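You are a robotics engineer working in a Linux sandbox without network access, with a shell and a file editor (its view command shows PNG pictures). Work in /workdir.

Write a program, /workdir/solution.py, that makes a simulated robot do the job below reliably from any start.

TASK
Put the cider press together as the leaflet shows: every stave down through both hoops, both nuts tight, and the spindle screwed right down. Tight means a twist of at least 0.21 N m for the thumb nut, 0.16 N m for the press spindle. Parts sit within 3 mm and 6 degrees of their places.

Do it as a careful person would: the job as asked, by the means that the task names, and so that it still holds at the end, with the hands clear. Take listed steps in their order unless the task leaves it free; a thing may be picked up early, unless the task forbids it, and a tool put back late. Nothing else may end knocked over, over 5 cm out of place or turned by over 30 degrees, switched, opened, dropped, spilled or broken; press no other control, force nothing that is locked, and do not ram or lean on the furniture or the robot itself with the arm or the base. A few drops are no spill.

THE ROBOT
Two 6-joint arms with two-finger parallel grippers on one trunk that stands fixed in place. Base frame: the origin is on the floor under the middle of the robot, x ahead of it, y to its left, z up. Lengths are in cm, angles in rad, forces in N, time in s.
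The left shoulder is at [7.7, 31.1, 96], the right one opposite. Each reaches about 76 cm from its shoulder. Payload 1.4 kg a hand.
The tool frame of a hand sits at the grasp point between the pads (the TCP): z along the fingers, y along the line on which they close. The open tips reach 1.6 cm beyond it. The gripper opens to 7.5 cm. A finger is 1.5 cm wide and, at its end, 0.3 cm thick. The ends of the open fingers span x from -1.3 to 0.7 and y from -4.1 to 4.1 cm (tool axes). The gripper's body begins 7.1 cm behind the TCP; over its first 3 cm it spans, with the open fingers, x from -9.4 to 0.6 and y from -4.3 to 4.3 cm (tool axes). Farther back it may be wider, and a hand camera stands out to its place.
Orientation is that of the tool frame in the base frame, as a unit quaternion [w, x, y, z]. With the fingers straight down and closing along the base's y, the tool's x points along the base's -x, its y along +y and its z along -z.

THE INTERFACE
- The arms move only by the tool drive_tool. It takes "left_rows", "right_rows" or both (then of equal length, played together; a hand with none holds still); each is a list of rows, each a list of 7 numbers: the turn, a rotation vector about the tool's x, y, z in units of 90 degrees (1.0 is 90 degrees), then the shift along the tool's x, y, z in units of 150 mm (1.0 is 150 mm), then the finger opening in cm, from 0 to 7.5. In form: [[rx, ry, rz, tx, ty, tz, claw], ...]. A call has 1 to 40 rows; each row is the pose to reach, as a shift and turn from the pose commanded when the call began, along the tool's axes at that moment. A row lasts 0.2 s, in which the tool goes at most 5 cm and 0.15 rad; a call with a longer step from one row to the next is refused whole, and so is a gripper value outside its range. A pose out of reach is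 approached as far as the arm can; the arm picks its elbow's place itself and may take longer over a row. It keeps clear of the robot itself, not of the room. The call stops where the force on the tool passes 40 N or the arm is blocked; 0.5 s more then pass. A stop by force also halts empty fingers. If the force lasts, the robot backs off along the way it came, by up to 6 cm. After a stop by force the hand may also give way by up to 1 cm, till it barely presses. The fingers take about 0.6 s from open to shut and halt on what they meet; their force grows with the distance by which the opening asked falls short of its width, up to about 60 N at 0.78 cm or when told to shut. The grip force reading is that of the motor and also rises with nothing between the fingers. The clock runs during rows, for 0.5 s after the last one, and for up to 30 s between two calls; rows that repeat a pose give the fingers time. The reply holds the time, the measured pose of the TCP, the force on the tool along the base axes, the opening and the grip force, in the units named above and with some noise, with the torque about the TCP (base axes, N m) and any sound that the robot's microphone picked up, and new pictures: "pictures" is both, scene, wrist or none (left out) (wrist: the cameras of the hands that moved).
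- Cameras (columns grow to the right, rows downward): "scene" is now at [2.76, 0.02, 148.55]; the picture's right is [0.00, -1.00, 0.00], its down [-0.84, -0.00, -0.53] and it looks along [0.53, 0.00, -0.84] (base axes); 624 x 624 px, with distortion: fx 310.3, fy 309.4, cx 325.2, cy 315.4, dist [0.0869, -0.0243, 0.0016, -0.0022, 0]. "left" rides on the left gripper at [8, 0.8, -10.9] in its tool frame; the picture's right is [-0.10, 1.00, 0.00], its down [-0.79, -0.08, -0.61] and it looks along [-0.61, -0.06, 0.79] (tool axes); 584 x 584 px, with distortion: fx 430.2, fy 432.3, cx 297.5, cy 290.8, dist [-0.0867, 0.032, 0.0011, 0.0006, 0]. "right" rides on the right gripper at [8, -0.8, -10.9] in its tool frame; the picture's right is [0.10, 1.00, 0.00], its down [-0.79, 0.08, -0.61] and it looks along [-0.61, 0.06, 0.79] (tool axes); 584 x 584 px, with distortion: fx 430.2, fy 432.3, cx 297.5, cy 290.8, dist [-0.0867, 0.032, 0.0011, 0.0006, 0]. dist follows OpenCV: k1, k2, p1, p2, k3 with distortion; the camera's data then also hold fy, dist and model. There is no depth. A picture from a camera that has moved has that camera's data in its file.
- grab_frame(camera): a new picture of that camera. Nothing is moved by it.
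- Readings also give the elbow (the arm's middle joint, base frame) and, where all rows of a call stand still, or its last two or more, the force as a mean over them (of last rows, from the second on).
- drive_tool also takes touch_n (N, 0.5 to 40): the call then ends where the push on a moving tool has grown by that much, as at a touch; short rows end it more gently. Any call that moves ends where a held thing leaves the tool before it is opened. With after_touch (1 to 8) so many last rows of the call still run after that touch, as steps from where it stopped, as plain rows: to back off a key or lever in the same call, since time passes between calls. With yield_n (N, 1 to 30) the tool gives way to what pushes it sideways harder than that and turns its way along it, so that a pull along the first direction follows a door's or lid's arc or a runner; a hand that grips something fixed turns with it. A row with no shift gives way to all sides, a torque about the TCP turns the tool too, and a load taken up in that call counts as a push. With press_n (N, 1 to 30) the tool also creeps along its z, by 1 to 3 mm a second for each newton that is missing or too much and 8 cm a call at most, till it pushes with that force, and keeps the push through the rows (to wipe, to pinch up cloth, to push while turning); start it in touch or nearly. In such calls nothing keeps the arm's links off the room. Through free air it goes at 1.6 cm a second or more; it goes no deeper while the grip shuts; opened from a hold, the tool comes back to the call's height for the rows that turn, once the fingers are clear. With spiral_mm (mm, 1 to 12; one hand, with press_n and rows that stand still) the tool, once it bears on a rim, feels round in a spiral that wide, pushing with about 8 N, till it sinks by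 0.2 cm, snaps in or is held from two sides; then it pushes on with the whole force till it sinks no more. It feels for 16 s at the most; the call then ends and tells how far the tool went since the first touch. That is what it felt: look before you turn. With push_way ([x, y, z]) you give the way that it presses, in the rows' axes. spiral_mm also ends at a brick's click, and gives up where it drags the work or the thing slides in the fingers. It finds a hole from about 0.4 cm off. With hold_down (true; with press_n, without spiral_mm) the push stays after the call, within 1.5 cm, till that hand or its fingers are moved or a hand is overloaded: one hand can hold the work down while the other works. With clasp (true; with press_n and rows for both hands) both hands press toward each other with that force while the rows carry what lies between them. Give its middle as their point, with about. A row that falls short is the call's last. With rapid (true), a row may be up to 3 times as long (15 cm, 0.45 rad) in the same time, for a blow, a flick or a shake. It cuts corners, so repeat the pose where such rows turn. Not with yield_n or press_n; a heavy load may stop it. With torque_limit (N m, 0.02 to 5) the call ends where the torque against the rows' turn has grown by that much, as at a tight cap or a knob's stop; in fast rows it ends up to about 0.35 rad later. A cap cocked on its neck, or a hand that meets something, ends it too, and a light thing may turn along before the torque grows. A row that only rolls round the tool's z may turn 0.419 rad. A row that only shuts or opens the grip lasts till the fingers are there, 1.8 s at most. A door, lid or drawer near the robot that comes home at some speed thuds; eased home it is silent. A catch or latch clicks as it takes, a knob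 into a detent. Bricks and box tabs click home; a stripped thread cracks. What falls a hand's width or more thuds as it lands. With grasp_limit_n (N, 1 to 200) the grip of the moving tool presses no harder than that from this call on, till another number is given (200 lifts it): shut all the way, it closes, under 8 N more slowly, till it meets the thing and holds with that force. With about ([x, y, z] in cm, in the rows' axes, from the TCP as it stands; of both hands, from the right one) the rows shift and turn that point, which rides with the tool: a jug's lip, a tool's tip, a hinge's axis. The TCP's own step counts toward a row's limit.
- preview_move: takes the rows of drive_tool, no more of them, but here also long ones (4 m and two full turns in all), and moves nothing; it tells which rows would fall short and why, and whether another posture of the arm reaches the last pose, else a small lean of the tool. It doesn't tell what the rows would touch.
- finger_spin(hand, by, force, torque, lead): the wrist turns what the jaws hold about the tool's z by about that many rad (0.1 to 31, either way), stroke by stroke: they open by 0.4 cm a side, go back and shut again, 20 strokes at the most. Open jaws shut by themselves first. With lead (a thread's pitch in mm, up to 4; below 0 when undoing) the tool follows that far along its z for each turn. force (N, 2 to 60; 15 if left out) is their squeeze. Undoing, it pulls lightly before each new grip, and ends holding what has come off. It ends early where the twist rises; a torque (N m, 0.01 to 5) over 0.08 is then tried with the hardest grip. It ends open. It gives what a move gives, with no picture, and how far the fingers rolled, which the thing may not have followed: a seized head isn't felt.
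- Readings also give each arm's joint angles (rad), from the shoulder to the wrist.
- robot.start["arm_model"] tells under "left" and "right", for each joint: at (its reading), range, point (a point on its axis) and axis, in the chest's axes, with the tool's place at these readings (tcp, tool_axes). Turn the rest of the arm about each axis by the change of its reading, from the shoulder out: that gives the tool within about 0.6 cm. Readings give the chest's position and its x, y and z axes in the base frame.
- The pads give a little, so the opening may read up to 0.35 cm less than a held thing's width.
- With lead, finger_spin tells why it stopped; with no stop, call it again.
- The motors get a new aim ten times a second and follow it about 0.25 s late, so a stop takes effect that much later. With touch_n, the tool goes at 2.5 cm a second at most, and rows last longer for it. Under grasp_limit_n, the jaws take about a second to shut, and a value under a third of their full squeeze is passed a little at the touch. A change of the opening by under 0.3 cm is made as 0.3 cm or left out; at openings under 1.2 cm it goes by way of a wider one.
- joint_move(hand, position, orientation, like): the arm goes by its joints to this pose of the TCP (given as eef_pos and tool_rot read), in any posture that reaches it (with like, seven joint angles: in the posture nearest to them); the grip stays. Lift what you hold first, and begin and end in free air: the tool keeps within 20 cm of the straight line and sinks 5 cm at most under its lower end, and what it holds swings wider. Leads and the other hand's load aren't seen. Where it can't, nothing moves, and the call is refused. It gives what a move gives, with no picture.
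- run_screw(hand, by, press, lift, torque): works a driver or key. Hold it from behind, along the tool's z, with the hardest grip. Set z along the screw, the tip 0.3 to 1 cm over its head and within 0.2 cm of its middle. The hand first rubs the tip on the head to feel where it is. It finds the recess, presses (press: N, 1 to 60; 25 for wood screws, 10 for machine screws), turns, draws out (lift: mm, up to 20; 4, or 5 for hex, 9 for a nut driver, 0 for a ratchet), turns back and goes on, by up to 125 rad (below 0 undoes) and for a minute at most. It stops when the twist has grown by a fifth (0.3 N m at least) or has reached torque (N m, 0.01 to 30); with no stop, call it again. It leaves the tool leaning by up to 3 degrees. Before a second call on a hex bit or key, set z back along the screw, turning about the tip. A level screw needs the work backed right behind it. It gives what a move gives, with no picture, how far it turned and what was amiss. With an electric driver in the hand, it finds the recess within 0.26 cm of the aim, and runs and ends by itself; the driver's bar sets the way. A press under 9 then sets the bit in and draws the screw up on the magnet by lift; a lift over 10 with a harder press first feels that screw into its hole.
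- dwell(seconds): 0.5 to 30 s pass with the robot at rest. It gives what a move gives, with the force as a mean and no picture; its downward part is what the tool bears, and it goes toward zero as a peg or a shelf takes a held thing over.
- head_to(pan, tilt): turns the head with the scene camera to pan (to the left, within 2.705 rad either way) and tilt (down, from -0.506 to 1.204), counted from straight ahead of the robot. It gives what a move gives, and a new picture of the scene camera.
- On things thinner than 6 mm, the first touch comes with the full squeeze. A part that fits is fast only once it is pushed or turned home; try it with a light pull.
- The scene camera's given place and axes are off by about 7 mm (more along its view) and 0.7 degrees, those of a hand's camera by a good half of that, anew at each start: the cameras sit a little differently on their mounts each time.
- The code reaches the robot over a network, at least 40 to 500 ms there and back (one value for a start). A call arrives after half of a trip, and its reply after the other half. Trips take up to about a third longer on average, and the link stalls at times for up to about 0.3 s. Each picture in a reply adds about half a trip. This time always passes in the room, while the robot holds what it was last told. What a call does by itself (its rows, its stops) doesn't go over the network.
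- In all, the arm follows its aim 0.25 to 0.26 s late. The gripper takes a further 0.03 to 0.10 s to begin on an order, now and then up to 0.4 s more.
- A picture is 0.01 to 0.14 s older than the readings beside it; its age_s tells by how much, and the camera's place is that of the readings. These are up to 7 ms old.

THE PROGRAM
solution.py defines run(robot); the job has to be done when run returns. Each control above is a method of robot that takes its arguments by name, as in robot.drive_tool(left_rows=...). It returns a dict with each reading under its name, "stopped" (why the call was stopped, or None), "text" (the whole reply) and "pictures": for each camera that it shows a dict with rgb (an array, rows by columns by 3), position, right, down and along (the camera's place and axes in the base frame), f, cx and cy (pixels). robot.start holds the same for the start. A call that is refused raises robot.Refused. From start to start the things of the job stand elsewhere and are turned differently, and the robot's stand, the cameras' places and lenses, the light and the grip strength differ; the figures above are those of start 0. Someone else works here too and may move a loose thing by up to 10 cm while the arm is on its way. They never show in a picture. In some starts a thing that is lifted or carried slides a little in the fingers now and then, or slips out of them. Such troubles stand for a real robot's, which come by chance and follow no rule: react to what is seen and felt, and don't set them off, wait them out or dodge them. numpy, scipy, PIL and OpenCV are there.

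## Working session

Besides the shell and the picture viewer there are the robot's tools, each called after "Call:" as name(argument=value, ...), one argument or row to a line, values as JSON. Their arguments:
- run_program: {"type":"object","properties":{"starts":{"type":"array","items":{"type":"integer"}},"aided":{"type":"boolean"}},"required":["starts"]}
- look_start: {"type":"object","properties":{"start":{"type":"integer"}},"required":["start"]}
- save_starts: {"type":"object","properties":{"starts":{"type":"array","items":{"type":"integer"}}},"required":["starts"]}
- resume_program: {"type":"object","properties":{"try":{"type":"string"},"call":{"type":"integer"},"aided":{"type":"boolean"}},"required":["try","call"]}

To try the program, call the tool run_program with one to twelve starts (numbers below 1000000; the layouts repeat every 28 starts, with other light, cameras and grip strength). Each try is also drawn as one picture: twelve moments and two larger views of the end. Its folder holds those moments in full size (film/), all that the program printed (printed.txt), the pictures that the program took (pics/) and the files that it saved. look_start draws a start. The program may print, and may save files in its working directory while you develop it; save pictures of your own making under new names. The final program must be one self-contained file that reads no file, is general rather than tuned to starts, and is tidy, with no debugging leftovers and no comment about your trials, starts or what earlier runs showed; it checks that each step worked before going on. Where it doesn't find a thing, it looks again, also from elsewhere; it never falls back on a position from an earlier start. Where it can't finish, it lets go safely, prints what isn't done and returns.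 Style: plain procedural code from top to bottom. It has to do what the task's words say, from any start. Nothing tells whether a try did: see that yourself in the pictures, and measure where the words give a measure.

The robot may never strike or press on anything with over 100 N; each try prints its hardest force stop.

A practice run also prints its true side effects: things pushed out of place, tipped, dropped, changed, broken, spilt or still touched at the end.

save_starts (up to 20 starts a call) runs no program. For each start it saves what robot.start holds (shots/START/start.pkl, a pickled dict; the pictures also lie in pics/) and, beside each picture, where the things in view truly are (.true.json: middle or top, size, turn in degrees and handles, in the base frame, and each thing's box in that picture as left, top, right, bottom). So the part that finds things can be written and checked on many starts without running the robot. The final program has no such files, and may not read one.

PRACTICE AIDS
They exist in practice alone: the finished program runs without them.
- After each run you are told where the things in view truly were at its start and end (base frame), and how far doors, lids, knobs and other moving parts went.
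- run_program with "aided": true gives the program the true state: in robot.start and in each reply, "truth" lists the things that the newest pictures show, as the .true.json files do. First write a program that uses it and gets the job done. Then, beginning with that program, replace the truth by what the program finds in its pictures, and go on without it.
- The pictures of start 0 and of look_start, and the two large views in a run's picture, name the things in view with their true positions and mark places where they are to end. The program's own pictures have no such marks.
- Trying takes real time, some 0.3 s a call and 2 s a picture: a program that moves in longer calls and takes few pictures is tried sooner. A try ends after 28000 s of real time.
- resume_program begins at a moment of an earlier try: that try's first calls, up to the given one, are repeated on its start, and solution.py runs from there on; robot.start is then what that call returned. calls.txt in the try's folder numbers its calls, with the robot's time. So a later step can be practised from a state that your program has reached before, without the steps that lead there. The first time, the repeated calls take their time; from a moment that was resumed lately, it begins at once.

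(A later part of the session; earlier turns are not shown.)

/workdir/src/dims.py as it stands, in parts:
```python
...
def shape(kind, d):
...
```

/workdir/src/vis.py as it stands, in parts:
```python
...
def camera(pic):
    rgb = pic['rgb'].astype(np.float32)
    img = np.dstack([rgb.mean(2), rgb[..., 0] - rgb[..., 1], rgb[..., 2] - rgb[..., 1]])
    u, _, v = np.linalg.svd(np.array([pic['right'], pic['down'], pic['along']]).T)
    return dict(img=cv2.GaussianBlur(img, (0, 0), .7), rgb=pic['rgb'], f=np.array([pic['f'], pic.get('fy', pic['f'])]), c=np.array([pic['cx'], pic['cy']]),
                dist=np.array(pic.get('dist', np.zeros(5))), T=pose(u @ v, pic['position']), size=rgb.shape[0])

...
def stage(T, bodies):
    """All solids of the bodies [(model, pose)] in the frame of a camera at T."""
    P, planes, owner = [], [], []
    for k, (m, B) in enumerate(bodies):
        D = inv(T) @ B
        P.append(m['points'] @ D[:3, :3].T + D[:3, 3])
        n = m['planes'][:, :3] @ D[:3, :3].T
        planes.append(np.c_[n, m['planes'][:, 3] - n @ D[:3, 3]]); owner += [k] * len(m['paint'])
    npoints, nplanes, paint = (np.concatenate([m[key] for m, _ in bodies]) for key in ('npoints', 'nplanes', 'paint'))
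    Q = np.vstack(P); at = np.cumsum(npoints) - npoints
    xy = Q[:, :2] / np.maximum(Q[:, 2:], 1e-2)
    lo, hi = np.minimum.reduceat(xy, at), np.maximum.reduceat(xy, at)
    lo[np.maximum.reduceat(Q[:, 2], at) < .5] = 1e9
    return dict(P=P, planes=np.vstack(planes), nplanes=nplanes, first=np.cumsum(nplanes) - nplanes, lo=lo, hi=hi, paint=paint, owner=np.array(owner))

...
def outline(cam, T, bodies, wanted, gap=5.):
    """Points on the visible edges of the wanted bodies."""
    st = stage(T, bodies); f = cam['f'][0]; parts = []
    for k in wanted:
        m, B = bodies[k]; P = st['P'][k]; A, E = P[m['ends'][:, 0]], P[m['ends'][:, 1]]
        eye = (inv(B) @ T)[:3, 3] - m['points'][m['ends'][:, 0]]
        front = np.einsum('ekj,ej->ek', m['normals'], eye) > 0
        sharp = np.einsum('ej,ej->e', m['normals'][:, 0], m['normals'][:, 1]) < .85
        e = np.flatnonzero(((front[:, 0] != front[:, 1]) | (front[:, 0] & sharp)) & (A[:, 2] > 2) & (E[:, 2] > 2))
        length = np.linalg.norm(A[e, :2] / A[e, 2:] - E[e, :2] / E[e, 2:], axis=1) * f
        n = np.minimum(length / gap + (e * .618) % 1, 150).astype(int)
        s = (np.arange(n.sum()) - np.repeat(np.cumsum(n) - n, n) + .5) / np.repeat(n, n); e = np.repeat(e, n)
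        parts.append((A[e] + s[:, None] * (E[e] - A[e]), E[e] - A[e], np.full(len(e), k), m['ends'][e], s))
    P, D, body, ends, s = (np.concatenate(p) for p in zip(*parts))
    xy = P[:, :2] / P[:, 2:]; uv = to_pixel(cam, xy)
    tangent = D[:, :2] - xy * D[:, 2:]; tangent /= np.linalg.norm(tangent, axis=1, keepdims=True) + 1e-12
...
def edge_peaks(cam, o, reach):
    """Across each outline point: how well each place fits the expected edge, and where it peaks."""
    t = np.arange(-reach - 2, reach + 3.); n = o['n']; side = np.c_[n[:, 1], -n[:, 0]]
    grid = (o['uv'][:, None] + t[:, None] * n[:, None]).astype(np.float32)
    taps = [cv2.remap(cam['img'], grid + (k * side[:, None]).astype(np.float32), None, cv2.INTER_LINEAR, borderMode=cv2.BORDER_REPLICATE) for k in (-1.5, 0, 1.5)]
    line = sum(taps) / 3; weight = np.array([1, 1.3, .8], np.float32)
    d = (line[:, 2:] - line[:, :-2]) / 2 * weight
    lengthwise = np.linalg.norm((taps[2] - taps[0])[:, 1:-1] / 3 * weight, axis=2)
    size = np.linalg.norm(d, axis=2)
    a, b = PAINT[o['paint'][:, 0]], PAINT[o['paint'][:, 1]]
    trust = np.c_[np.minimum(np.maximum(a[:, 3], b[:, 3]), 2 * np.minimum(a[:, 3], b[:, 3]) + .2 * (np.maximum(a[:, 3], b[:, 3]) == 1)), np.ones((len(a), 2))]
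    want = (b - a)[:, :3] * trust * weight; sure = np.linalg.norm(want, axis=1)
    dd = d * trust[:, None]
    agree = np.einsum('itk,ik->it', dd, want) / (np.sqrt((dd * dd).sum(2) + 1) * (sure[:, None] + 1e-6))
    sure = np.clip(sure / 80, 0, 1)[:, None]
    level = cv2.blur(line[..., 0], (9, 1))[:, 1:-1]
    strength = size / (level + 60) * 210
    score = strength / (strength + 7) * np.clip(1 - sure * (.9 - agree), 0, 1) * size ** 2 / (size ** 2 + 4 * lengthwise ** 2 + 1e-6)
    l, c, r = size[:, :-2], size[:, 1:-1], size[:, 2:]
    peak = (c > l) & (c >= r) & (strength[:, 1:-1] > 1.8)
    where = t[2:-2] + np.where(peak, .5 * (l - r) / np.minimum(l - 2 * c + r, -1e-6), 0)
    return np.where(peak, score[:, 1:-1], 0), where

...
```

View /workdir/v/a.png

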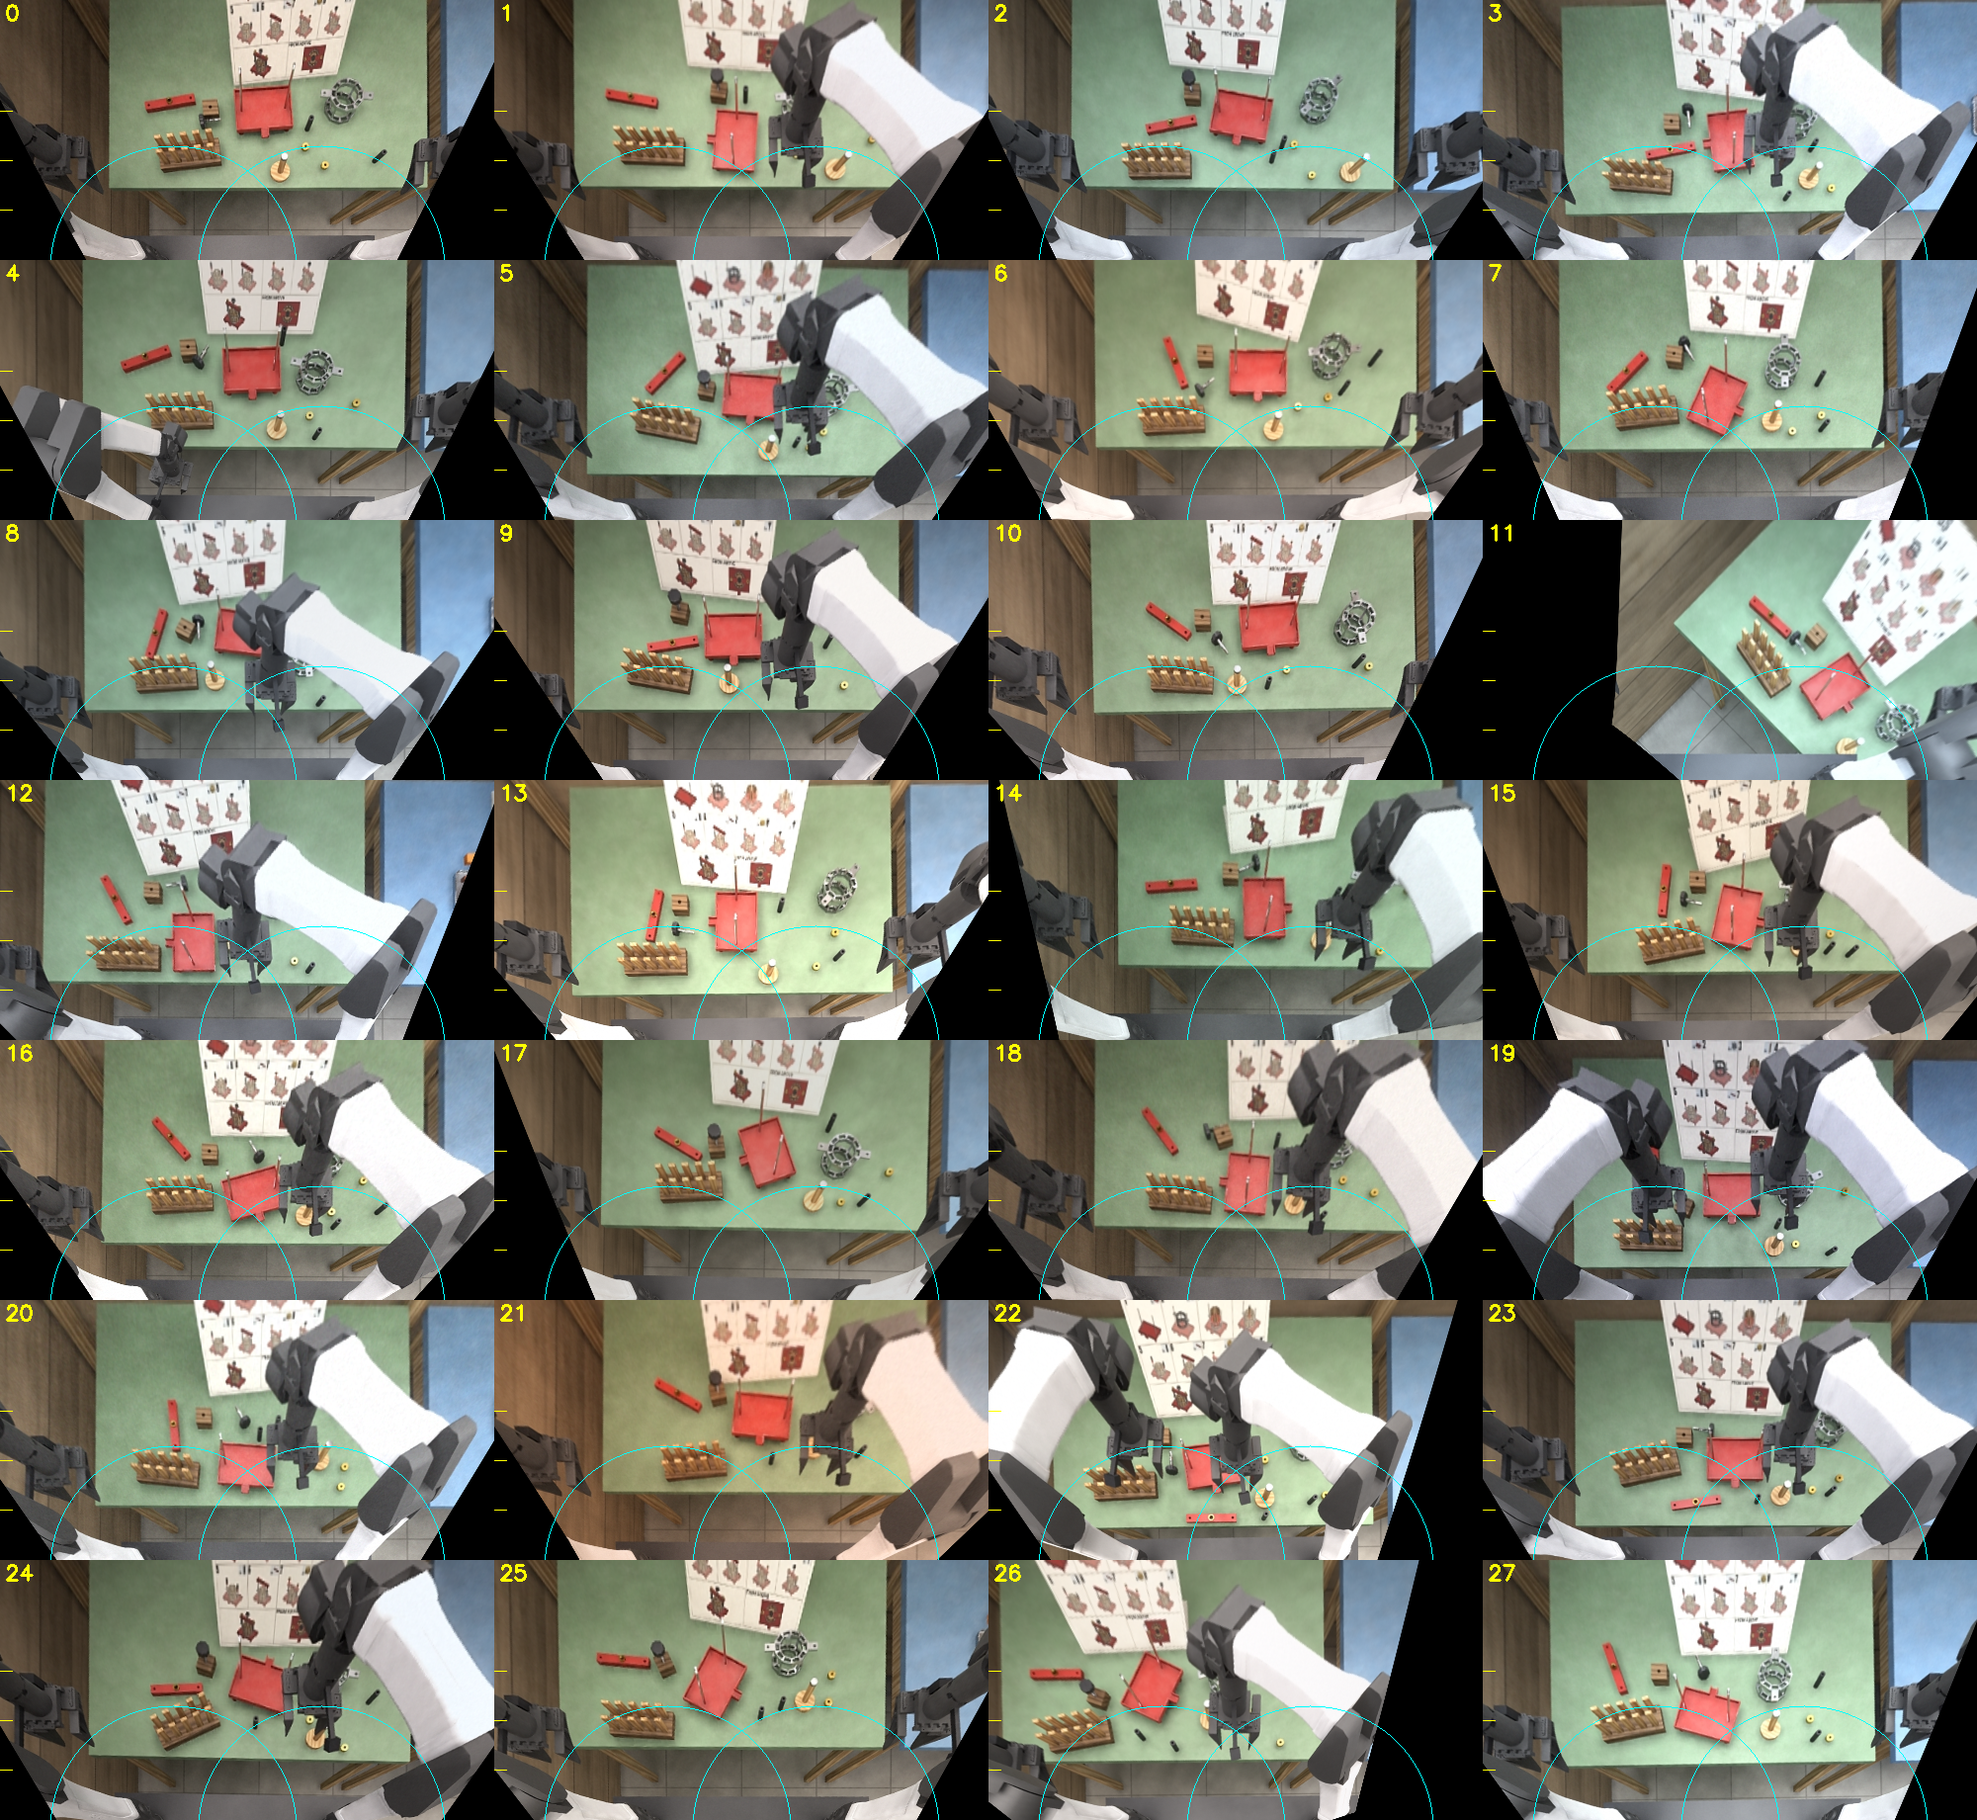

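```bash
cd /workdir; mkdir -p p; cat > p/01_geometry.py <<'E'
"""Assembles the cider press with both arms.

Lengths are in cm, angles in rad, and a pose is a 4 x 4 matrix. Every part is known as a few convex solids. Their edges are
fitted to the pictures, and one Kalman filter keeps the parts' poses together with the errors of the arms and cameras.
"""
import cv2
import numpy as np
from scipy.sparse.csgraph import dijkstra
from scipy.spatial import ConvexHull
from scipy.spatial.transform import Rotation

HANDS = ('left', 'right')
OTHER = {'left': 'right', 'right': 'left'}
SIDE = {'left': 1, 'right': -1}
EX, EY, UP = np.eye(3)
TABLE = 74.
RANDOM = np.random.default_rng(0)
NOW = {}


# ---------------------------------------------------------------- geometry

def norm(v):
    return np.linalg.norm(v, axis=-1)


def unit(v):
    return v / (norm(v)[..., None] + 1e-12)


def rot(v):
    """Rotation matrices of rotation vectors."""
    v = np.asarray(v, float)
    half = norm(v)[..., None, None] / (2 * np.pi)
    K = np.cross(np.eye(3), v[..., None, :])
    return np.eye(3) + np.sinc(2 * half) * K + .5 * np.sinc(half) ** 2 * K @ K


def turn(axis, angle):
    return rot(np.multiply.outer(angle, axis))


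def rotvec(R):
    return Rotation.from_matrix(R).as_rotvec()


def pose(R=np.eye(3), p=np.zeros(3)):
    T = np.zeros(np.broadcast_shapes(R.shape[:-2], np.shape(p)[:-1]) + (4, 4))
    T[..., :3, :3], T[..., :3, 3], T[..., 3, 3] = R, p, 1
    return T


def inv(T):
    return np.linalg.inv(T)


def carried(T, points):
    """Points given in the frames T, in the outer frame."""
    return np.asarray(points, float) @ np.swapaxes(T[..., :3, :3], -1, -2) + T[..., None, :3, 3]


def shifted(T, by):
    return pose(T[..., :3, :3], T[..., :3, 3] + by)


def raised(T, by):
    return shifted(T, np.multiply.outer(by, UP))


def backed(T, by):
    return shifted(T, -by * T[..., :3, 2])


def twisted(T, d):
    """T shifted by d[:3] and turned by d[3:] about its own origin, along the outer axes."""
    return pose(rot(d[..., 3:]) @ T[..., :3, :3], T[..., :3, 3] + d[..., :3])


def twist_to(A, B):
    return np.r_[B[:3, 3] - A[:3, 3], rotvec(B[:3, :3] @ A[:3, :3].T)]


def twist_at(origin, point):
    """Turns a twist about origin into the same twist about point."""
    M = np.eye(6)
    M[:3, 3:] = np.cross(np.eye(3), origin - point)
    return M


def both(R):
    return np.kron(np.eye(2), R)


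def heading(v):
    return np.arctan2(v[..., 1], v[..., 0])


def wrapped(a, period=2 * np.pi):
    return (a + period / 2) % period - period / 2


def leaning(towards, tilt):
    """Tool axes with the fingers leaning from straight down towards a heading; they close level."""
    return turn(UP, towards) @ turn(EY, -np.asarray(tilt)) @ np.diag([-1., 1, -1])


def grid(*ranges):
    return [a.ravel() for a in np.meshgrid(*ranges, indexing='ij')]


# ---------------------------------------------------------------- the arms

SHOULDER = {hand: np.array([6., 30. * SIDE[hand], 96.]) for hand in HANDS}
LINKS = np.array([26.4, 25.224, 7.4])
ELBOW_KINK = .2402
TCP = np.array([4.4, 0, 16.63])
LIMITS = np.array([[-2.58, 2.58], [-1.535, 2.059], [.42, 3.054], [-1.535, 1.535], [-1.535, 1.535], [-2.059, 2.059]])
TIPS = 1.57


def chain(hand, q):
    """For joint angles q: the places of shoulder, elbow and both wrist joints, the wrist link's axes, and the tool's pose."""
    lean = np.cumsum(q[..., 1:4], -1) - [0, ELBOW_KINK, 0]
    base = turn(UP, q[..., 0])
    out = np.cumsum(np.insert(LINKS * np.sin(lean), 0, 2, -1), -1)
    high = np.cumsum(np.insert(LINKS * np.cos(lean), 0, 0, -1), -1)
    points = SHOULDER[hand] + out[..., None] * base[..., None, :, 0] + high[..., None] * UP
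    wrist = base @ turn(EY, lean[..., 2])
    R = wrist @ turn(EX, q[..., 4]) @ turn(UP, q[..., 5])
    return points, wrist, pose(R, points[..., 3, :] + R @ TCP)


def forward(hand, q):
    return chain(hand, q)[2]


def inverse(hand, T):
    """Joint angles for tool poses; beyond reach the elbow's angle falls below its limit."""
    R = T[..., :3, :3]
    w = T[..., :3, 3] - R @ TCP - SHOULDER[hand]
    M = turn(UP, -heading(w)) @ R
    pitch = np.arctan2(M[..., 0, 2], M[..., 2, 2]) % (2 * np.pi)
    out, high = norm(w[..., :2]) - 2 - LINKS[2] * np.sin(pitch), w[..., 2] - LINKS[2] * np.cos(pitch)
    elbow = np.arccos(np.clip((out ** 2 + high ** 2 - LINKS[0] ** 2 - LINKS[1] ** 2) / (2 * LINKS[0] * LINKS[1]), -1, 1))
    upper = np.arctan2(out, high) - np.arctan2(LINKS[1] * np.sin(elbow), LINKS[0] + LINKS[1] * np.cos(elbow))
    elbow = elbow + ELBOW_KINK
    return np.stack([heading(w), upper, elbow, pitch - upper - elbow, -np.arcsin(np.clip(M[..., 1, 2], -1, 1)),
                     np.arctan2(M[..., 1, 0], M[..., 1, 1])], -1)


def slack(q):
    """How far joint angles are from their limits."""
    return np.minimum(q - LIMITS[:, 0], LIMITS[:, 1] - q).min(-1)


def weight_torques(hand, q, load):
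    """What the links and a load (kg) put on the four joints that bear them, in N m."""
    points, wrist, T = chain(hand, q)
    middles = (points[..., :-1, :] + points[..., 1:, :]) / 2
    centres = np.concatenate([middles, points[..., 3:, :] + 5 * T[..., None, :3, 2], T[..., None, :3, 3]], -2)
    masses = np.triu(np.tile([1.3, 1., .5, 1., load], (4, 1)))
    moments = masses @ centres - masses.sum(1)[:, None] * points
    return (np.cross(moments, -.0981 * UP) * np.swapaxes(wrist[..., [1, 1, 1, 0]], -1, -2)).sum(-1)
E
cat > p/02_shapes.py <<'E'


# ---------------------------------------------------------------- what the things look like

GREEN, RED, WOOD, BLACK, STEEL, BRASS, BROWN, HOLE, WHITE = range(9)
# brightness, red - green and blue - green of each paint, and how far its brightness can be trusted
PAINT = np.array([[150, -30, -35, .5], [110, 140, -5, .2], [150, 45, -45, .2], [45, 0, 0, 1], [170, 0, 0, 0],
                  [150, 30, -110, .2], [90, 35, -30, .5], [25, 5, -5, 1], [210, 0, 0, .5]], float)
ROD, ROD_TOP, FLOOR, HOOP_TOP, SLOT = 8.5, 18., 3., 6.2, 5.
BEAM_TOP, BUSH_TOP, SHAFT, KNOB = 1.74, 2.3, 6.55, 2.32


def rect(x0, x1, y0, y1, z):
    return [[x0, y0, z], [x1, y0, z], [x1, y1, z], [x0, y1, z]]


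def box(x0, x1, y0, y1, z0, z1):
    return rect(x0, x1, y0, y1, z0) + rect(x0, x1, y0, y1, z1)


def lathe(profile, x=0., y=0., n=20):
    k = 2 / (1 + np.cos(np.pi / n))
    return [[x + k * r * np.cos(a), y + k * r * np.sin(a), z] for r, z in profile for a in np.arange(n) * 2 * np.pi / n]


def tube(r, z0, z1, x=0., y=0., n=20):
    return lathe([(r, z0), (r, z1)], x, y, n)


def bore(r, z, x=0.):
    return tube(r, z - .01, z + .005, x, n=16)


def model(solids):
    """Joins convex solids [(points, paint)] into arrays of their corners, face planes and edges."""
    corners, planes, ends, normals, count = [], [], [], [], 0
    for points, _ in solids:
        hull = ConvexHull(np.asarray(points, float))
        eq = hull.equations
        face = np.argmax(eq[:, :3] @ eq[:, :3].T > 1 - 1e-7, axis=1)
        edges = np.array([(tri[(k + 1) % 3], tri[(k + 2) % 3], face[i], face[j]) for i, tri in enumerate(hull.simplices)
                          for k, j in enumerate(hull.neighbors[i]) if j > i and face[i] != face[j]])
        corners.append(hull.points)
        planes.append(eq[np.unique(face)])
        ends.append(edges[:, :2] + count)
        normals.append(eq[edges[:, 2:], :3])
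        count += len(points)
    return dict(points=np.vstack(corners), npoints=np.array([len(c) for c in corners]), planes=np.vstack(planes),
                nplanes=np.array([len(p) for p in planes]), ends=np.vstack(ends), normals=np.vstack(normals),
                paint=np.array([paint for _, paint in solids]))


def pan_solids():
    red = [box(-11, 11, -8, 8, 2.4, FLOOR), box(-11, 11, 7.6, 8, FLOOR, 3.97), box(-1.5, 1.5, -10.8, -8, 2.4, FLOOR)]
    for s in (-1, 1):
        red += [box(s * 11, s * 10.6, -8, 8, FLOOR, 3.97), box(s * 11, s * 1.1, -8, -7.6, FLOOR, 3.97),
                box(s * 1.5, s * 1.1, -10.8, -8, FLOOR, 3.78)]
        red += [tube(.9, 0, 2.4, s * 9.26, y, 16) for y in (-6.25, 6.25)]
    rods = [lathe([(.39, FLOOR), (.39, ROD_TOP - .1), (.3, ROD_TOP)], x, 0, 16) for x in (-ROD, ROD)]
    return [(p, RED) for p in red] + [(p, STEEL) for p in rods]


def hoop_solids():
    k = np.tan(np.pi / 10)

    def bar(near, far, z):
        return [[r, s * r * k, z] for r in (near, far) for s in (-1, 1)]

    def web(half, z):
        side = np.array([[4.23, half, z], [5.79, half, z]])
        return [*side, *(side * [1, -1, 1]) @ turn(UP, np.pi / 5).T, [5.79, 5.79 * k, z]]

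    steel = []
    for low, top in ((0, 1.2), (5, HOOP_TOP)):
        sector = [bar(5.69, 6.02, low) + bar(5.69, 6.02, top - .1) + bar(5.79, 6.02, top),
                  bar(4.04, 4.33, low) + bar(4.04, 4.33, top - .1) + bar(4.04, 4.23, top),
                  web(1.23, low) + web(1.23, top - .1) + web(1.33, top)]
        steel += [np.array(p) @ turn(UP, i * np.pi / 5).T for i in range(10) for p in sector]
    steel += [np.array(box(5.83, 6.14, -.39, .39, 1.2, 5)) @ turn(UP, a).T for a in np.radians([54, 126, 234, 306])]
    steel += [box(s * 6.02, s * 9.8, -1.28, 1.28, 5.62, HOOP_TOP) for s in (-1, 1)]
    return [(p, STEEL) for p in steel] + [(bore(.49, HOOP_TOP, x), GREEN) for x in (-ROD, ROD)]


def finger_solids(s):
    cuts = [rect(back, front, 0, s * thick, z) for z, back, front, thick in
            ((TIPS, -.57, .58, .3), (-1.2, -2.7, .62, .75), (-4.2, -5.4, .65, 2.))]
    return [(cuts[0] + cuts[1], BLACK), (cuts[1] + cuts[2], BLACK)]


def palm_solids(s):
    return [(box(-9.4, .8, -5.5, 5.5, -8.6, -5.9), BLACK), (tube(2.9, -19, -8.6, -4.4, n=10), BLACK),
            (box(-2, 8.2, -.7 + .5 * s, .7 + .5 * s, -12.9, -11.6), BLACK), (box(7.8, 10.4, .8 * s - 1.3, .8 * s + 1.3, -13.6, -11.4), BLACK)]


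MODEL = {kind: model(solids) for kind, solids in dict(
    pan=pan_solids(),
    hoop=hoop_solids(),
    stave=[(box(-1.15, 1.15, -.6, .6, .2, 8.8) + box(-.95, .95, -.4, .4, 0, 9), WOOD)],
    rack=[(box(-12, 12, -4.8, 4.8, 0, 2.75), BROWN)],
    plunger=[(tube(3.9, 0, 1.5, n=32), WOOD), (tube(1.19, 1.5, 9.6), WOOD), (tube(1.19, 9.6, 10.5), STEEL)],
    sleeve=[(tube(.98, 0, 5.6), BLACK), (bore(.5, 5.6), HOLE), (bore(.5, .005), HOLE)],
    nut=[(lathe([(1.4, 0), (1.5, .1), (1.5, 1.5), (1.4, 1.6)], n=24), BRASS), (bore(.46, 1.6), HOLE)],
    beam=[(box(-10, 10, -1.6, 1.6, 0, BEAM_TOP), RED), (tube(1.2, BEAM_TOP, BUSH_TOP), BRASS), (bore(.8, BUSH_TOP), HOLE),
          (bore(.49, BEAM_TOP, -ROD), HOLE), (bore(.49, BEAM_TOP, ROD), HOLE)],
    spindle=[(lathe([(.37, 0), (.47, .1), (.47, 2.3)], n=16), STEEL), (tube(.58, 2.3, SHAFT, n=16), STEEL),
             (lathe([(2.15, SHAFT), (KNOB, SHAFT + .15), (KNOB, SHAFT + 1.4), (2.15, SHAFT + 1.56)], n=24), BLACK)],
    block=[(box(-3, 3, -3, 3, 0, 3.3), BROWN), (bore(.66, 3.3), HOLE)],
    wrist=[(box(-9.5, -2.9, -3, 3, -3, 3), BLACK), (box(-6, 3.3, -3.3, 3.3, -10.7, -3), BLACK)],
    link=[(box(-3.6, 3.6, -3.4, 3.4, -2, 26), WHITE)]).items()}
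FINGER = {s: model(finger_solids(s)) for s in (-1, 1)}
KNUCKLE = {s: model([(box(-7, .7, 0, s * 2.3, -6.8, -4.2), BLACK)]) for s in (-1, 1)}
PALM = {hand: model(palm_solids(SIDE[hand])) for hand in HANDS}
ROUND = ('plunger', 'sleeve', 'nut', 'spindle')
MASS = dict(hoop=.4, stave=.02, plunger=.1, sleeve=.03, beam=.3, nut=.06, spindle=.06)

# For keeping clear, a thing is a few upright prisms: x, y, bottom, top, half length, half width, corner radius, wall.
BULK = {kind: np.array([[*p, 0, 0][:7] + [p[7] if len(p) > 7 else 99] for p in prisms], float) for kind, prisms in dict(
    pan=[(0, 0, 0, FLOOR, 11, 8), (0, 0, FLOOR, 4, 11, 8, 0, .4), (0, -9.4, 2.4, 3.8, 1.5, 1.4),
         (-ROD, 0, FLOOR, ROD_TOP, 0, 0, .4), (ROD, 0, FLOOR, ROD_TOP, 0, 0, .4)],
    hoop=[(0, 0, 0, HOOP_TOP, 0, 0, 6.15, 2.05), (-7.9, 0, 5.6, HOOP_TOP, 1.9, 1.3), (7.9, 0, 5.6, HOOP_TOP, 1.9, 1.3)],
    stave=[(0, 0, 0, 9, 1.15, .6)],
    rack=[(0, 0, 0, 2.75, 12, 4.8)],
    plunger=[(0, 0, 0, 1.5, 0, 0, 3.9), (0, 0, 1.5, 10.5, 0, 0, 1.2)],
    sleeve=[(0, 0, 0, 5.6, 0, 0, 1)],
    nut=[(0, 0, 0, 1.6, 0, 0, 1.5)],
    beam=[(0, 0, 0, BEAM_TOP, 10, 1.6), (0, 0, BEAM_TOP, BUSH_TOP, 0, 0, 1.2)],
    spindle=[(0, 0, 0, SHAFT, 0, 0, .6), (0, 0, SHAFT, SHAFT + 1.56, 0, 0, KNOB)],
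    block=[(0, 0, 0, 3.3, 3, 3)],
    trunk=[(5, 0, 0, 87, 12.5, 44), (-2.5, 0, 0, 160, 0, 0, 4.5)]).items()}


def skin(prisms, step=1.5):
    """Points spread over the sides of prisms."""
    points = []
    for x, y, bottom, top, a, b, r, _ in prisms:
        if r:
            ring = r * turn(UP, np.linspace(0, 2 * np.pi, int(2 * np.pi * r / step) + 4, endpoint=False))[:, :2, 0]
        else:
            ring = np.transpose(grid(np.linspace(-a, a, int(2 * a / step) + 2), np.linspace(-b, b, int(2 * b / step) + 2)))
            ring = ring[(np.abs(ring) == [a, b]).any(1)]
        points += [[x + u, y + v, z] for u, v in ring for z in np.linspace(bottom, top, int((top - bottom) / step / 1.5) + 2)]
    return np.array(points)


def hand_balls(hand):
    """Balls that fill a hand, in its tool frame: x, y, z, radius, and the side to which the opening moves them."""
    balls = []
    for z, back, r in ((1.42, -.6, .16), (.8, -1.15, .21), (0, -1.8, .28), (-.8, -2.4, .35), (-1.7, -3.15, .48),
                       (-2.7, -4.1, .7), (-3.8, -5.1, .95), (-5.2, -7.2, 1.15), (-6.2, -9.4, 1.15)):
        for x in np.linspace(back + r, .62 - r, int((.62 - back - 2 * r) / max(.9, 1.8 * r)) + 2):
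            balls += [(x, s * r, z, r, s) for s in (-1, 1)]
    balls += [(x, y, -7.4, 1.45, 0) for x, y in zip(*grid(np.linspace(-8.1, -.5, 4), np.linspace(-3.8, 3.8, 4)))]
    balls += [(-4.4, 0, z, 3.2, 0) for z in (-10.5, -13.5, -16.6)]
    balls += [(x, .5 * SIDE[hand], -12.2, 1., 0) for x in np.arange(-1, 7.5, 1.3)]
    return np.array(balls + [(8.9, .8 * SIDE[hand], -12.2, 2., 0)])


SKIN = {kind: skin(prisms) for kind, prisms in BULK.items() if kind != 'trunk'}
BALLS = {hand: hand_balls(hand) for hand in HANDS}
E
cat > p/03_edges.py <<'E'


# ---------------------------------------------------------------- fitting solids to the edges in pictures

def camera(name, picture):
    rgb = picture['rgb'].astype(np.float32)
    planes = np.dstack([rgb.mean(2), rgb[..., 0] - rgb[..., 1], rgb[..., 2] - rgb[..., 1]])
    u, _, v = np.linalg.svd(np.array([picture['right'], picture['down'], picture['along']]).T)
    return dict(name=name, rgb=rgb, planes=cv2.GaussianBlur(planes, (0, 0), .7), size=np.array(rgb.shape[1::-1]),
                f=np.array([picture['f'], picture.get('fy', picture['f'])]), c=np.array([picture['cx'], picture['cy']]),
                dist=picture.get('dist', np.zeros(5)), given=pose(u @ v, picture['position']))


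def to_pixel(cam, xy):
    k1, k2, p1, p2, k3 = cam['dist']
    x, y = xy[..., 0], xy[..., 1]
    r = np.minimum(x * x + y * y, 3)
    g = 1 + r * (k1 + r * (k2 + r * k3))
    bent = [x * g + 2 * p1 * x * y + p2 * (r + 2 * x * x), y * g + p1 * (r + 2 * y * y) + 2 * p2 * x * y]
    return np.stack(bent, -1) * cam['f'] + cam['c']


def flat(T, points):
    """Points as seen by an ideal camera of focal length 1 at T."""
    P = (points - T[:3, 3]) @ T[:3, :3]
    return P[..., :2] / np.maximum(P[..., 2:], 1e-3)


def stage(T, bodies):
    """All solids of the bodies [(model, pose)] in the frame of a camera at T."""
    points, planes, owner = [], [], []
    for k, (m, B) in enumerate(bodies):
        D = inv(T) @ B
        n = m['planes'][:, :3] @ D[:3, :3].T
        points.append(carried(D, m['points']))
        planes.append(np.c_[n, m['planes'][:, 3] - n @ D[:3, 3]])
        owner += [k] * len(m['paint'])
    npoints, nplanes, paint = (np.concatenate([m[key] for m, _ in bodies]) for key in ('npoints', 'nplanes', 'paint'))
    P, at = np.vstack(points), np.cumsum(npoints) - npoints
    xy = P[:, :2] / np.maximum(P[:, 2:], 1e-2)
    low, high = np.minimum.reduceat(xy, at), np.maximum.reduceat(xy, at)
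    low[np.maximum.reduceat(P[:, 2], at) < .5] = 1e9
    return dict(points=points, planes=np.vstack(planes), nplanes=nplanes, first=np.cumsum(nplanes) - nplanes,
                low=low, high=high, paint=paint, owner=np.array(owner))


def cast(st, xy):
    """Depth, solid (-1: none) and face normal that the rays through xy meet first."""
    depth, which, normal = np.full(len(xy), 1e4), np.full(len(xy), -1), np.zeros((len(xy), 3))
    x, y = xy[:, :1], xy[:, 1:]
    ray, solid = np.nonzero((x > st['low'][:, 0]) & (x < st['high'][:, 0]) & (y > st['low'][:, 1]) & (y < st['high'][:, 1]))
    if len(ray):
        n = st['nplanes'][solid]
        at = np.cumsum(n) - n
        index = np.arange(n.sum()) + np.repeat(st['first'][solid] - at, n)
        way, plane = xy[np.repeat(ray, n)], st['planes'][index]
        slope = plane[:, 0] * way[:, 0] + plane[:, 1] * way[:, 1] + plane[:, 2]
        t = -plane[:, 3] / np.where(slope == 0, 1e-12, slope)
        entries = np.where(slope < 0, t, -1e9)
        enter, leave = np.maximum.reduceat(entries, at), np.minimum.reduceat(np.where(slope < 0, 1e9, t), at)
        face = np.maximum.reduceat(np.where(entries == np.repeat(enter, n), index, 0), at)
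        hit = np.flatnonzero((enter < leave) & (enter > .5))
        hit = hit[np.argsort(-enter[hit])]
        depth[ray[hit]], which[ray[hit]], normal[ray[hit]] = enter[hit], solid[hit], st['planes'][face[hit], :3]
    return depth, which, normal


def outline(cam, T, bodies, count, gap):
    """Points, gap pixels apart, on the visible edges of the first count bodies."""
    st, f, found = stage(T, bodies), cam['f'][0], []
    for k, (m, B) in enumerate(bodies[:count]):
        A, E = st['points'][k][m['ends'].T]
        front = np.einsum('ekj,ej->ek', m['normals'], (inv(B) @ T)[:3, 3] - m['points'][m['ends'][:, 0]]) > 0
        sharp = np.einsum('ej,ej->e', m['normals'][:, 0], m['normals'][:, 1]) < .85
        e = np.flatnonzero(((front[:, 0] != front[:, 1]) | (front[:, 0] & sharp)) & (A[:, 2] > 2) & (E[:, 2] > 2))
        n = np.minimum(norm(A[e, :2] / A[e, 2:] - E[e, :2] / E[e, 2:]) * f / gap + (e * .618) % 1, 150).astype(int)
        along = (np.arange(n.sum()) - np.repeat(np.cumsum(n) - n, n) + .5) / np.repeat(n, n)
        e = np.repeat(e, n)
        found.append((A[e] + along[:, None] * (E[e] - A[e]), E[e] - A[e], np.full(len(e), k)))
    P, way, body = (np.concatenate(a) for a in zip(*found))
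    uv = to_pixel(cam, P[:, :2] / P[:, 2:])
    P, way, body, uv = (a[((uv > 4) & (uv < cam['size'] - 5)).all(1)] for a in (P, way, body, uv))
    xy = P[:, :2] / P[:, 2:]
    tangent = unit(way[:, :2] - xy * way[:, 2:])
    n = tangent[:, ::-1] * [-1, 1]
    depth, which, normal = (np.array(np.split(a, 2)) for a in cast(st, np.vstack([xy - n * .9 / f, xy + n * .9 / f])))
    paint = np.where(which >= 0, st['paint'][which], GREEN)
    tol = .12 + P[:, 2] * 4 / f
    own = (which >= 0) & (st['owner'][which] == body) & (depth < P[:, 2] + 4 * tol)
    shows = ((normal[0] * normal[1]).sum(1) < .88) | (np.abs(depth[0] - depth[1]) > 2.5 * tol) | (paint[0] != paint[1])
    keep = (depth.min(0) > P[:, 2] - tol) & own.any(0) & shows
    gain = norm(to_pixel(cam, xy + n / f) - uv) * f / P[:, 2]
    out = dict(point=carried(T, P), uv=uv, n=unit(to_pixel(cam, xy + tangent / f) - uv)[:, ::-1] * [-1, 1], body=body,
               paint=paint.T, slope=np.c_[n, -(n * xy).sum(1)] * gain[:, None] @ T[:3, :3].T)
    return {key: value[keep] for key, value in out.items()}


def edge_peaks(cam, edge, reach):
    """Across each outline point, pixel by pixel: how much like the expected edge a peak there is, and its exact offset."""
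    t = np.arange(-reach - 2, reach + 3.)
    across = edge['uv'][:, None] + t[:, None] * edge['n'][:, None]
    aside = edge['n'][:, None, ::-1] * [1, -1]
    taps = [cv2.remap(cam['planes'], (across + k * aside).astype(np.float32), None, cv2.INTER_LINEAR,
                      borderMode=cv2.BORDER_REPLICATE) for k in (-1.5, 0, 1.5)]
    line, weight = sum(taps) / 3, np.array([1, 1.3, .8], np.float32)
    step = (line[:, 2:] - line[:, :-2]) / 2 * weight
    size, lengthwise = norm(step), norm((taps[2] - taps[0])[:, 1:-1] / 3 * weight)
    a, b = PAINT[edge['paint'].T]
    most, least = np.maximum(a[:, 3], b[:, 3]), np.minimum(a[:, 3], b[:, 3])
    trust = np.c_[np.minimum(most, 2 * least + .2 * (most == 1)), np.ones((len(a), 2))]
    want, step = (b - a)[:, :3] * trust * weight, step * trust[:, None]
    agree = np.einsum('itk,ik->it', step, unit(want)) / np.sqrt(norm(step) ** 2 + 1)
    sure = np.clip(norm(want) / 80, 0, 1)[:, None]
    strength = size / (cv2.blur(line[..., 0], (9, 1))[:, 1:-1] + 60) * 210
    score = strength / (strength + 7) * np.clip(1 - sure * (.9 - agree), 0, 1)
    score = score * size ** 2 / (size ** 2 + 4 * lengthwise ** 2 + 1e-6)
    left, mid, right = size[:, :-2], size[:, 1:-1], size[:, 2:]
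    peak = (mid > left) & (mid >= right) & (strength[:, 1:-1] > 1.8)
    offset = t[2:-2] + np.where(peak, .5 * (left - right) / np.minimum(left - 2 * mid + right, -1e-6), 0)
    return np.where(peak, score[:, 1:-1], 0), offset


def pull_table(score, offset, sigma):
    """For each whole-pixel offset: where the best peak within about sigma is, and its worth."""
    k, n = int(np.ceil(2.5 * sigma)), score.shape[1]
    t = np.arange(n) - (n - 1) / 2
    best, worth, target = np.zeros(score.shape), np.zeros(score.shape), np.tile(t, (len(score), 1))
    score, offset = (np.pad(a, ((0, 0), (k, k))) for a in (score, offset))
    for j in range(2 * k + 1):
        s, o = score[:, j:j + n], offset[:, j:j + n]
        value = s * np.exp(-.5 * ((o - t) / sigma) ** 2)
        better = value > best
        best, worth, target = np.where(better, value, best), np.where(better, s, worth), np.where(better, o, target)
    return target, worth


def pulls(table, shift, sigma):
    """How far and how strongly the picture pulls at outline points that have been shifted."""
    target, worth = table
    n = target.shape[1]
    i = np.clip(np.rint(shift + (n - 1) / 2).astype(int), 0, n - 1) + np.arange(len(target)) * n
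    rest = target.ravel()[i] - shift
    return rest, worth.ravel()[i] * np.exp(-.5 * (rest / sigma) ** 2)


def lever(edge, about):
    return np.c_[edge['slope'], np.cross(edge['point'] - about, edge['slope'])]


def match(cams, bodies, rest, L):
    """Moves cameras and bodies till the bodies' edges fit the pictures.

    Their twists (cameras first) are L @ u, for u of unit variance; rest(cam, T) gives all else that may hide them.
    Returns u, what the pictures tell about u, and for each body its number of outline points and their mean worth.
    """
    u, spread, count = np.zeros(L.shape[1]), 1., len(bodies)
    for sweep in range(4):
        d = (L @ u).reshape(-1, 6)
        placed = [(m, twisted(T, d[len(cams) + k])) for k, (m, T) in enumerate(bodies)]
        origins, edges, rows = np.array([T[:3, 3] for _, T in placed]), [], []
        for i, cam in enumerate(cams):
            T = twisted(cam['T'], d[i])
            edge = outline(cam, T, placed + rest(cam, T), count, cam['f'][0] / (60 if sweep == 0 else 90))
            J = np.zeros((len(edge['uv']), len(d), 6))
            J[:, i] = -lever(edge, T[:3, 3])
            J[np.arange(len(J)), len(cams) + edge['body']] = lever(edge, origins[edge['body']])
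            edges.append(edge)
            rows.append(J.reshape(-1, d.size) @ L)
        J, body = np.vstack(rows), np.concatenate([edge['body'] for edge in edges])
        if len(J) < 6:
            return u, np.zeros((len(u), len(u))), np.zeros(count), np.zeros(count)
        wide = spread * max(np.percentile(norm(J[body == k]), 80) for k in np.unique(body))
        search = sweep < 2 and wide > 1
        reach = int(np.clip(2.5 * wide + 4, 5, 70)) if search else 5
        peaks = [edge_peaks(cam, edge, reach) for cam, edge in zip(cams, edges) if len(edge['uv'])]
        score, offset = (np.vstack(a) for a in zip(*peaks))
        tries = int(np.clip(12 * wide, 30, 200)) if search else 0
        U = np.vstack([0 * u, RANDOM.normal(size=(tries, len(u))) * spread * RANDOM.uniform(.3, 1.2, (tries, 1))])
        for sigma in [s for s in (8, 4) if search and s < 1.2 * wide] + [2] * (sweep < 3) + [1]:
            table, noise = pull_table(score, offset, sigma), (2. * sigma) ** 2
            if len(U) > 1:
                gain = np.linalg.inv(.4 * J.T @ J / noise + np.eye(len(u)))
                for _ in range(6):
                    r, w = pulls(table, U @ J.T, sigma)
                    U = U + ((w * r) @ J / noise - u - U) @ gain
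                worth = pulls(table, U @ J.T, sigma)[1].sum(1) / 4 - norm(u + U) ** 2 / 2
                U = U[np.argsort(-worth)[:max(len(U) // 2, 8) if sigma > 1 else 1]]
            for _ in range(5 * (len(U) == 1)):
                r, w = pulls(table, J @ U[0], sigma)
                U = U + np.linalg.solve((J.T * w) @ J / noise + np.eye(len(u)), J.T @ (w * r) / noise - u - U[0])
        u, spread = u + U[0], min(1., max(.2, 3 / max(wide, 1e-6)))
    w = pulls(table, J @ U[0], 1)[1]
    trace_match(cams, edges, w, J @ U[0])
    points = np.bincount(body, minlength=count)
    return u, (J.T * w) @ J / 4, points, np.bincount(body, w, count) / np.maximum(points, 1)
E
```

```text
(no output)
```

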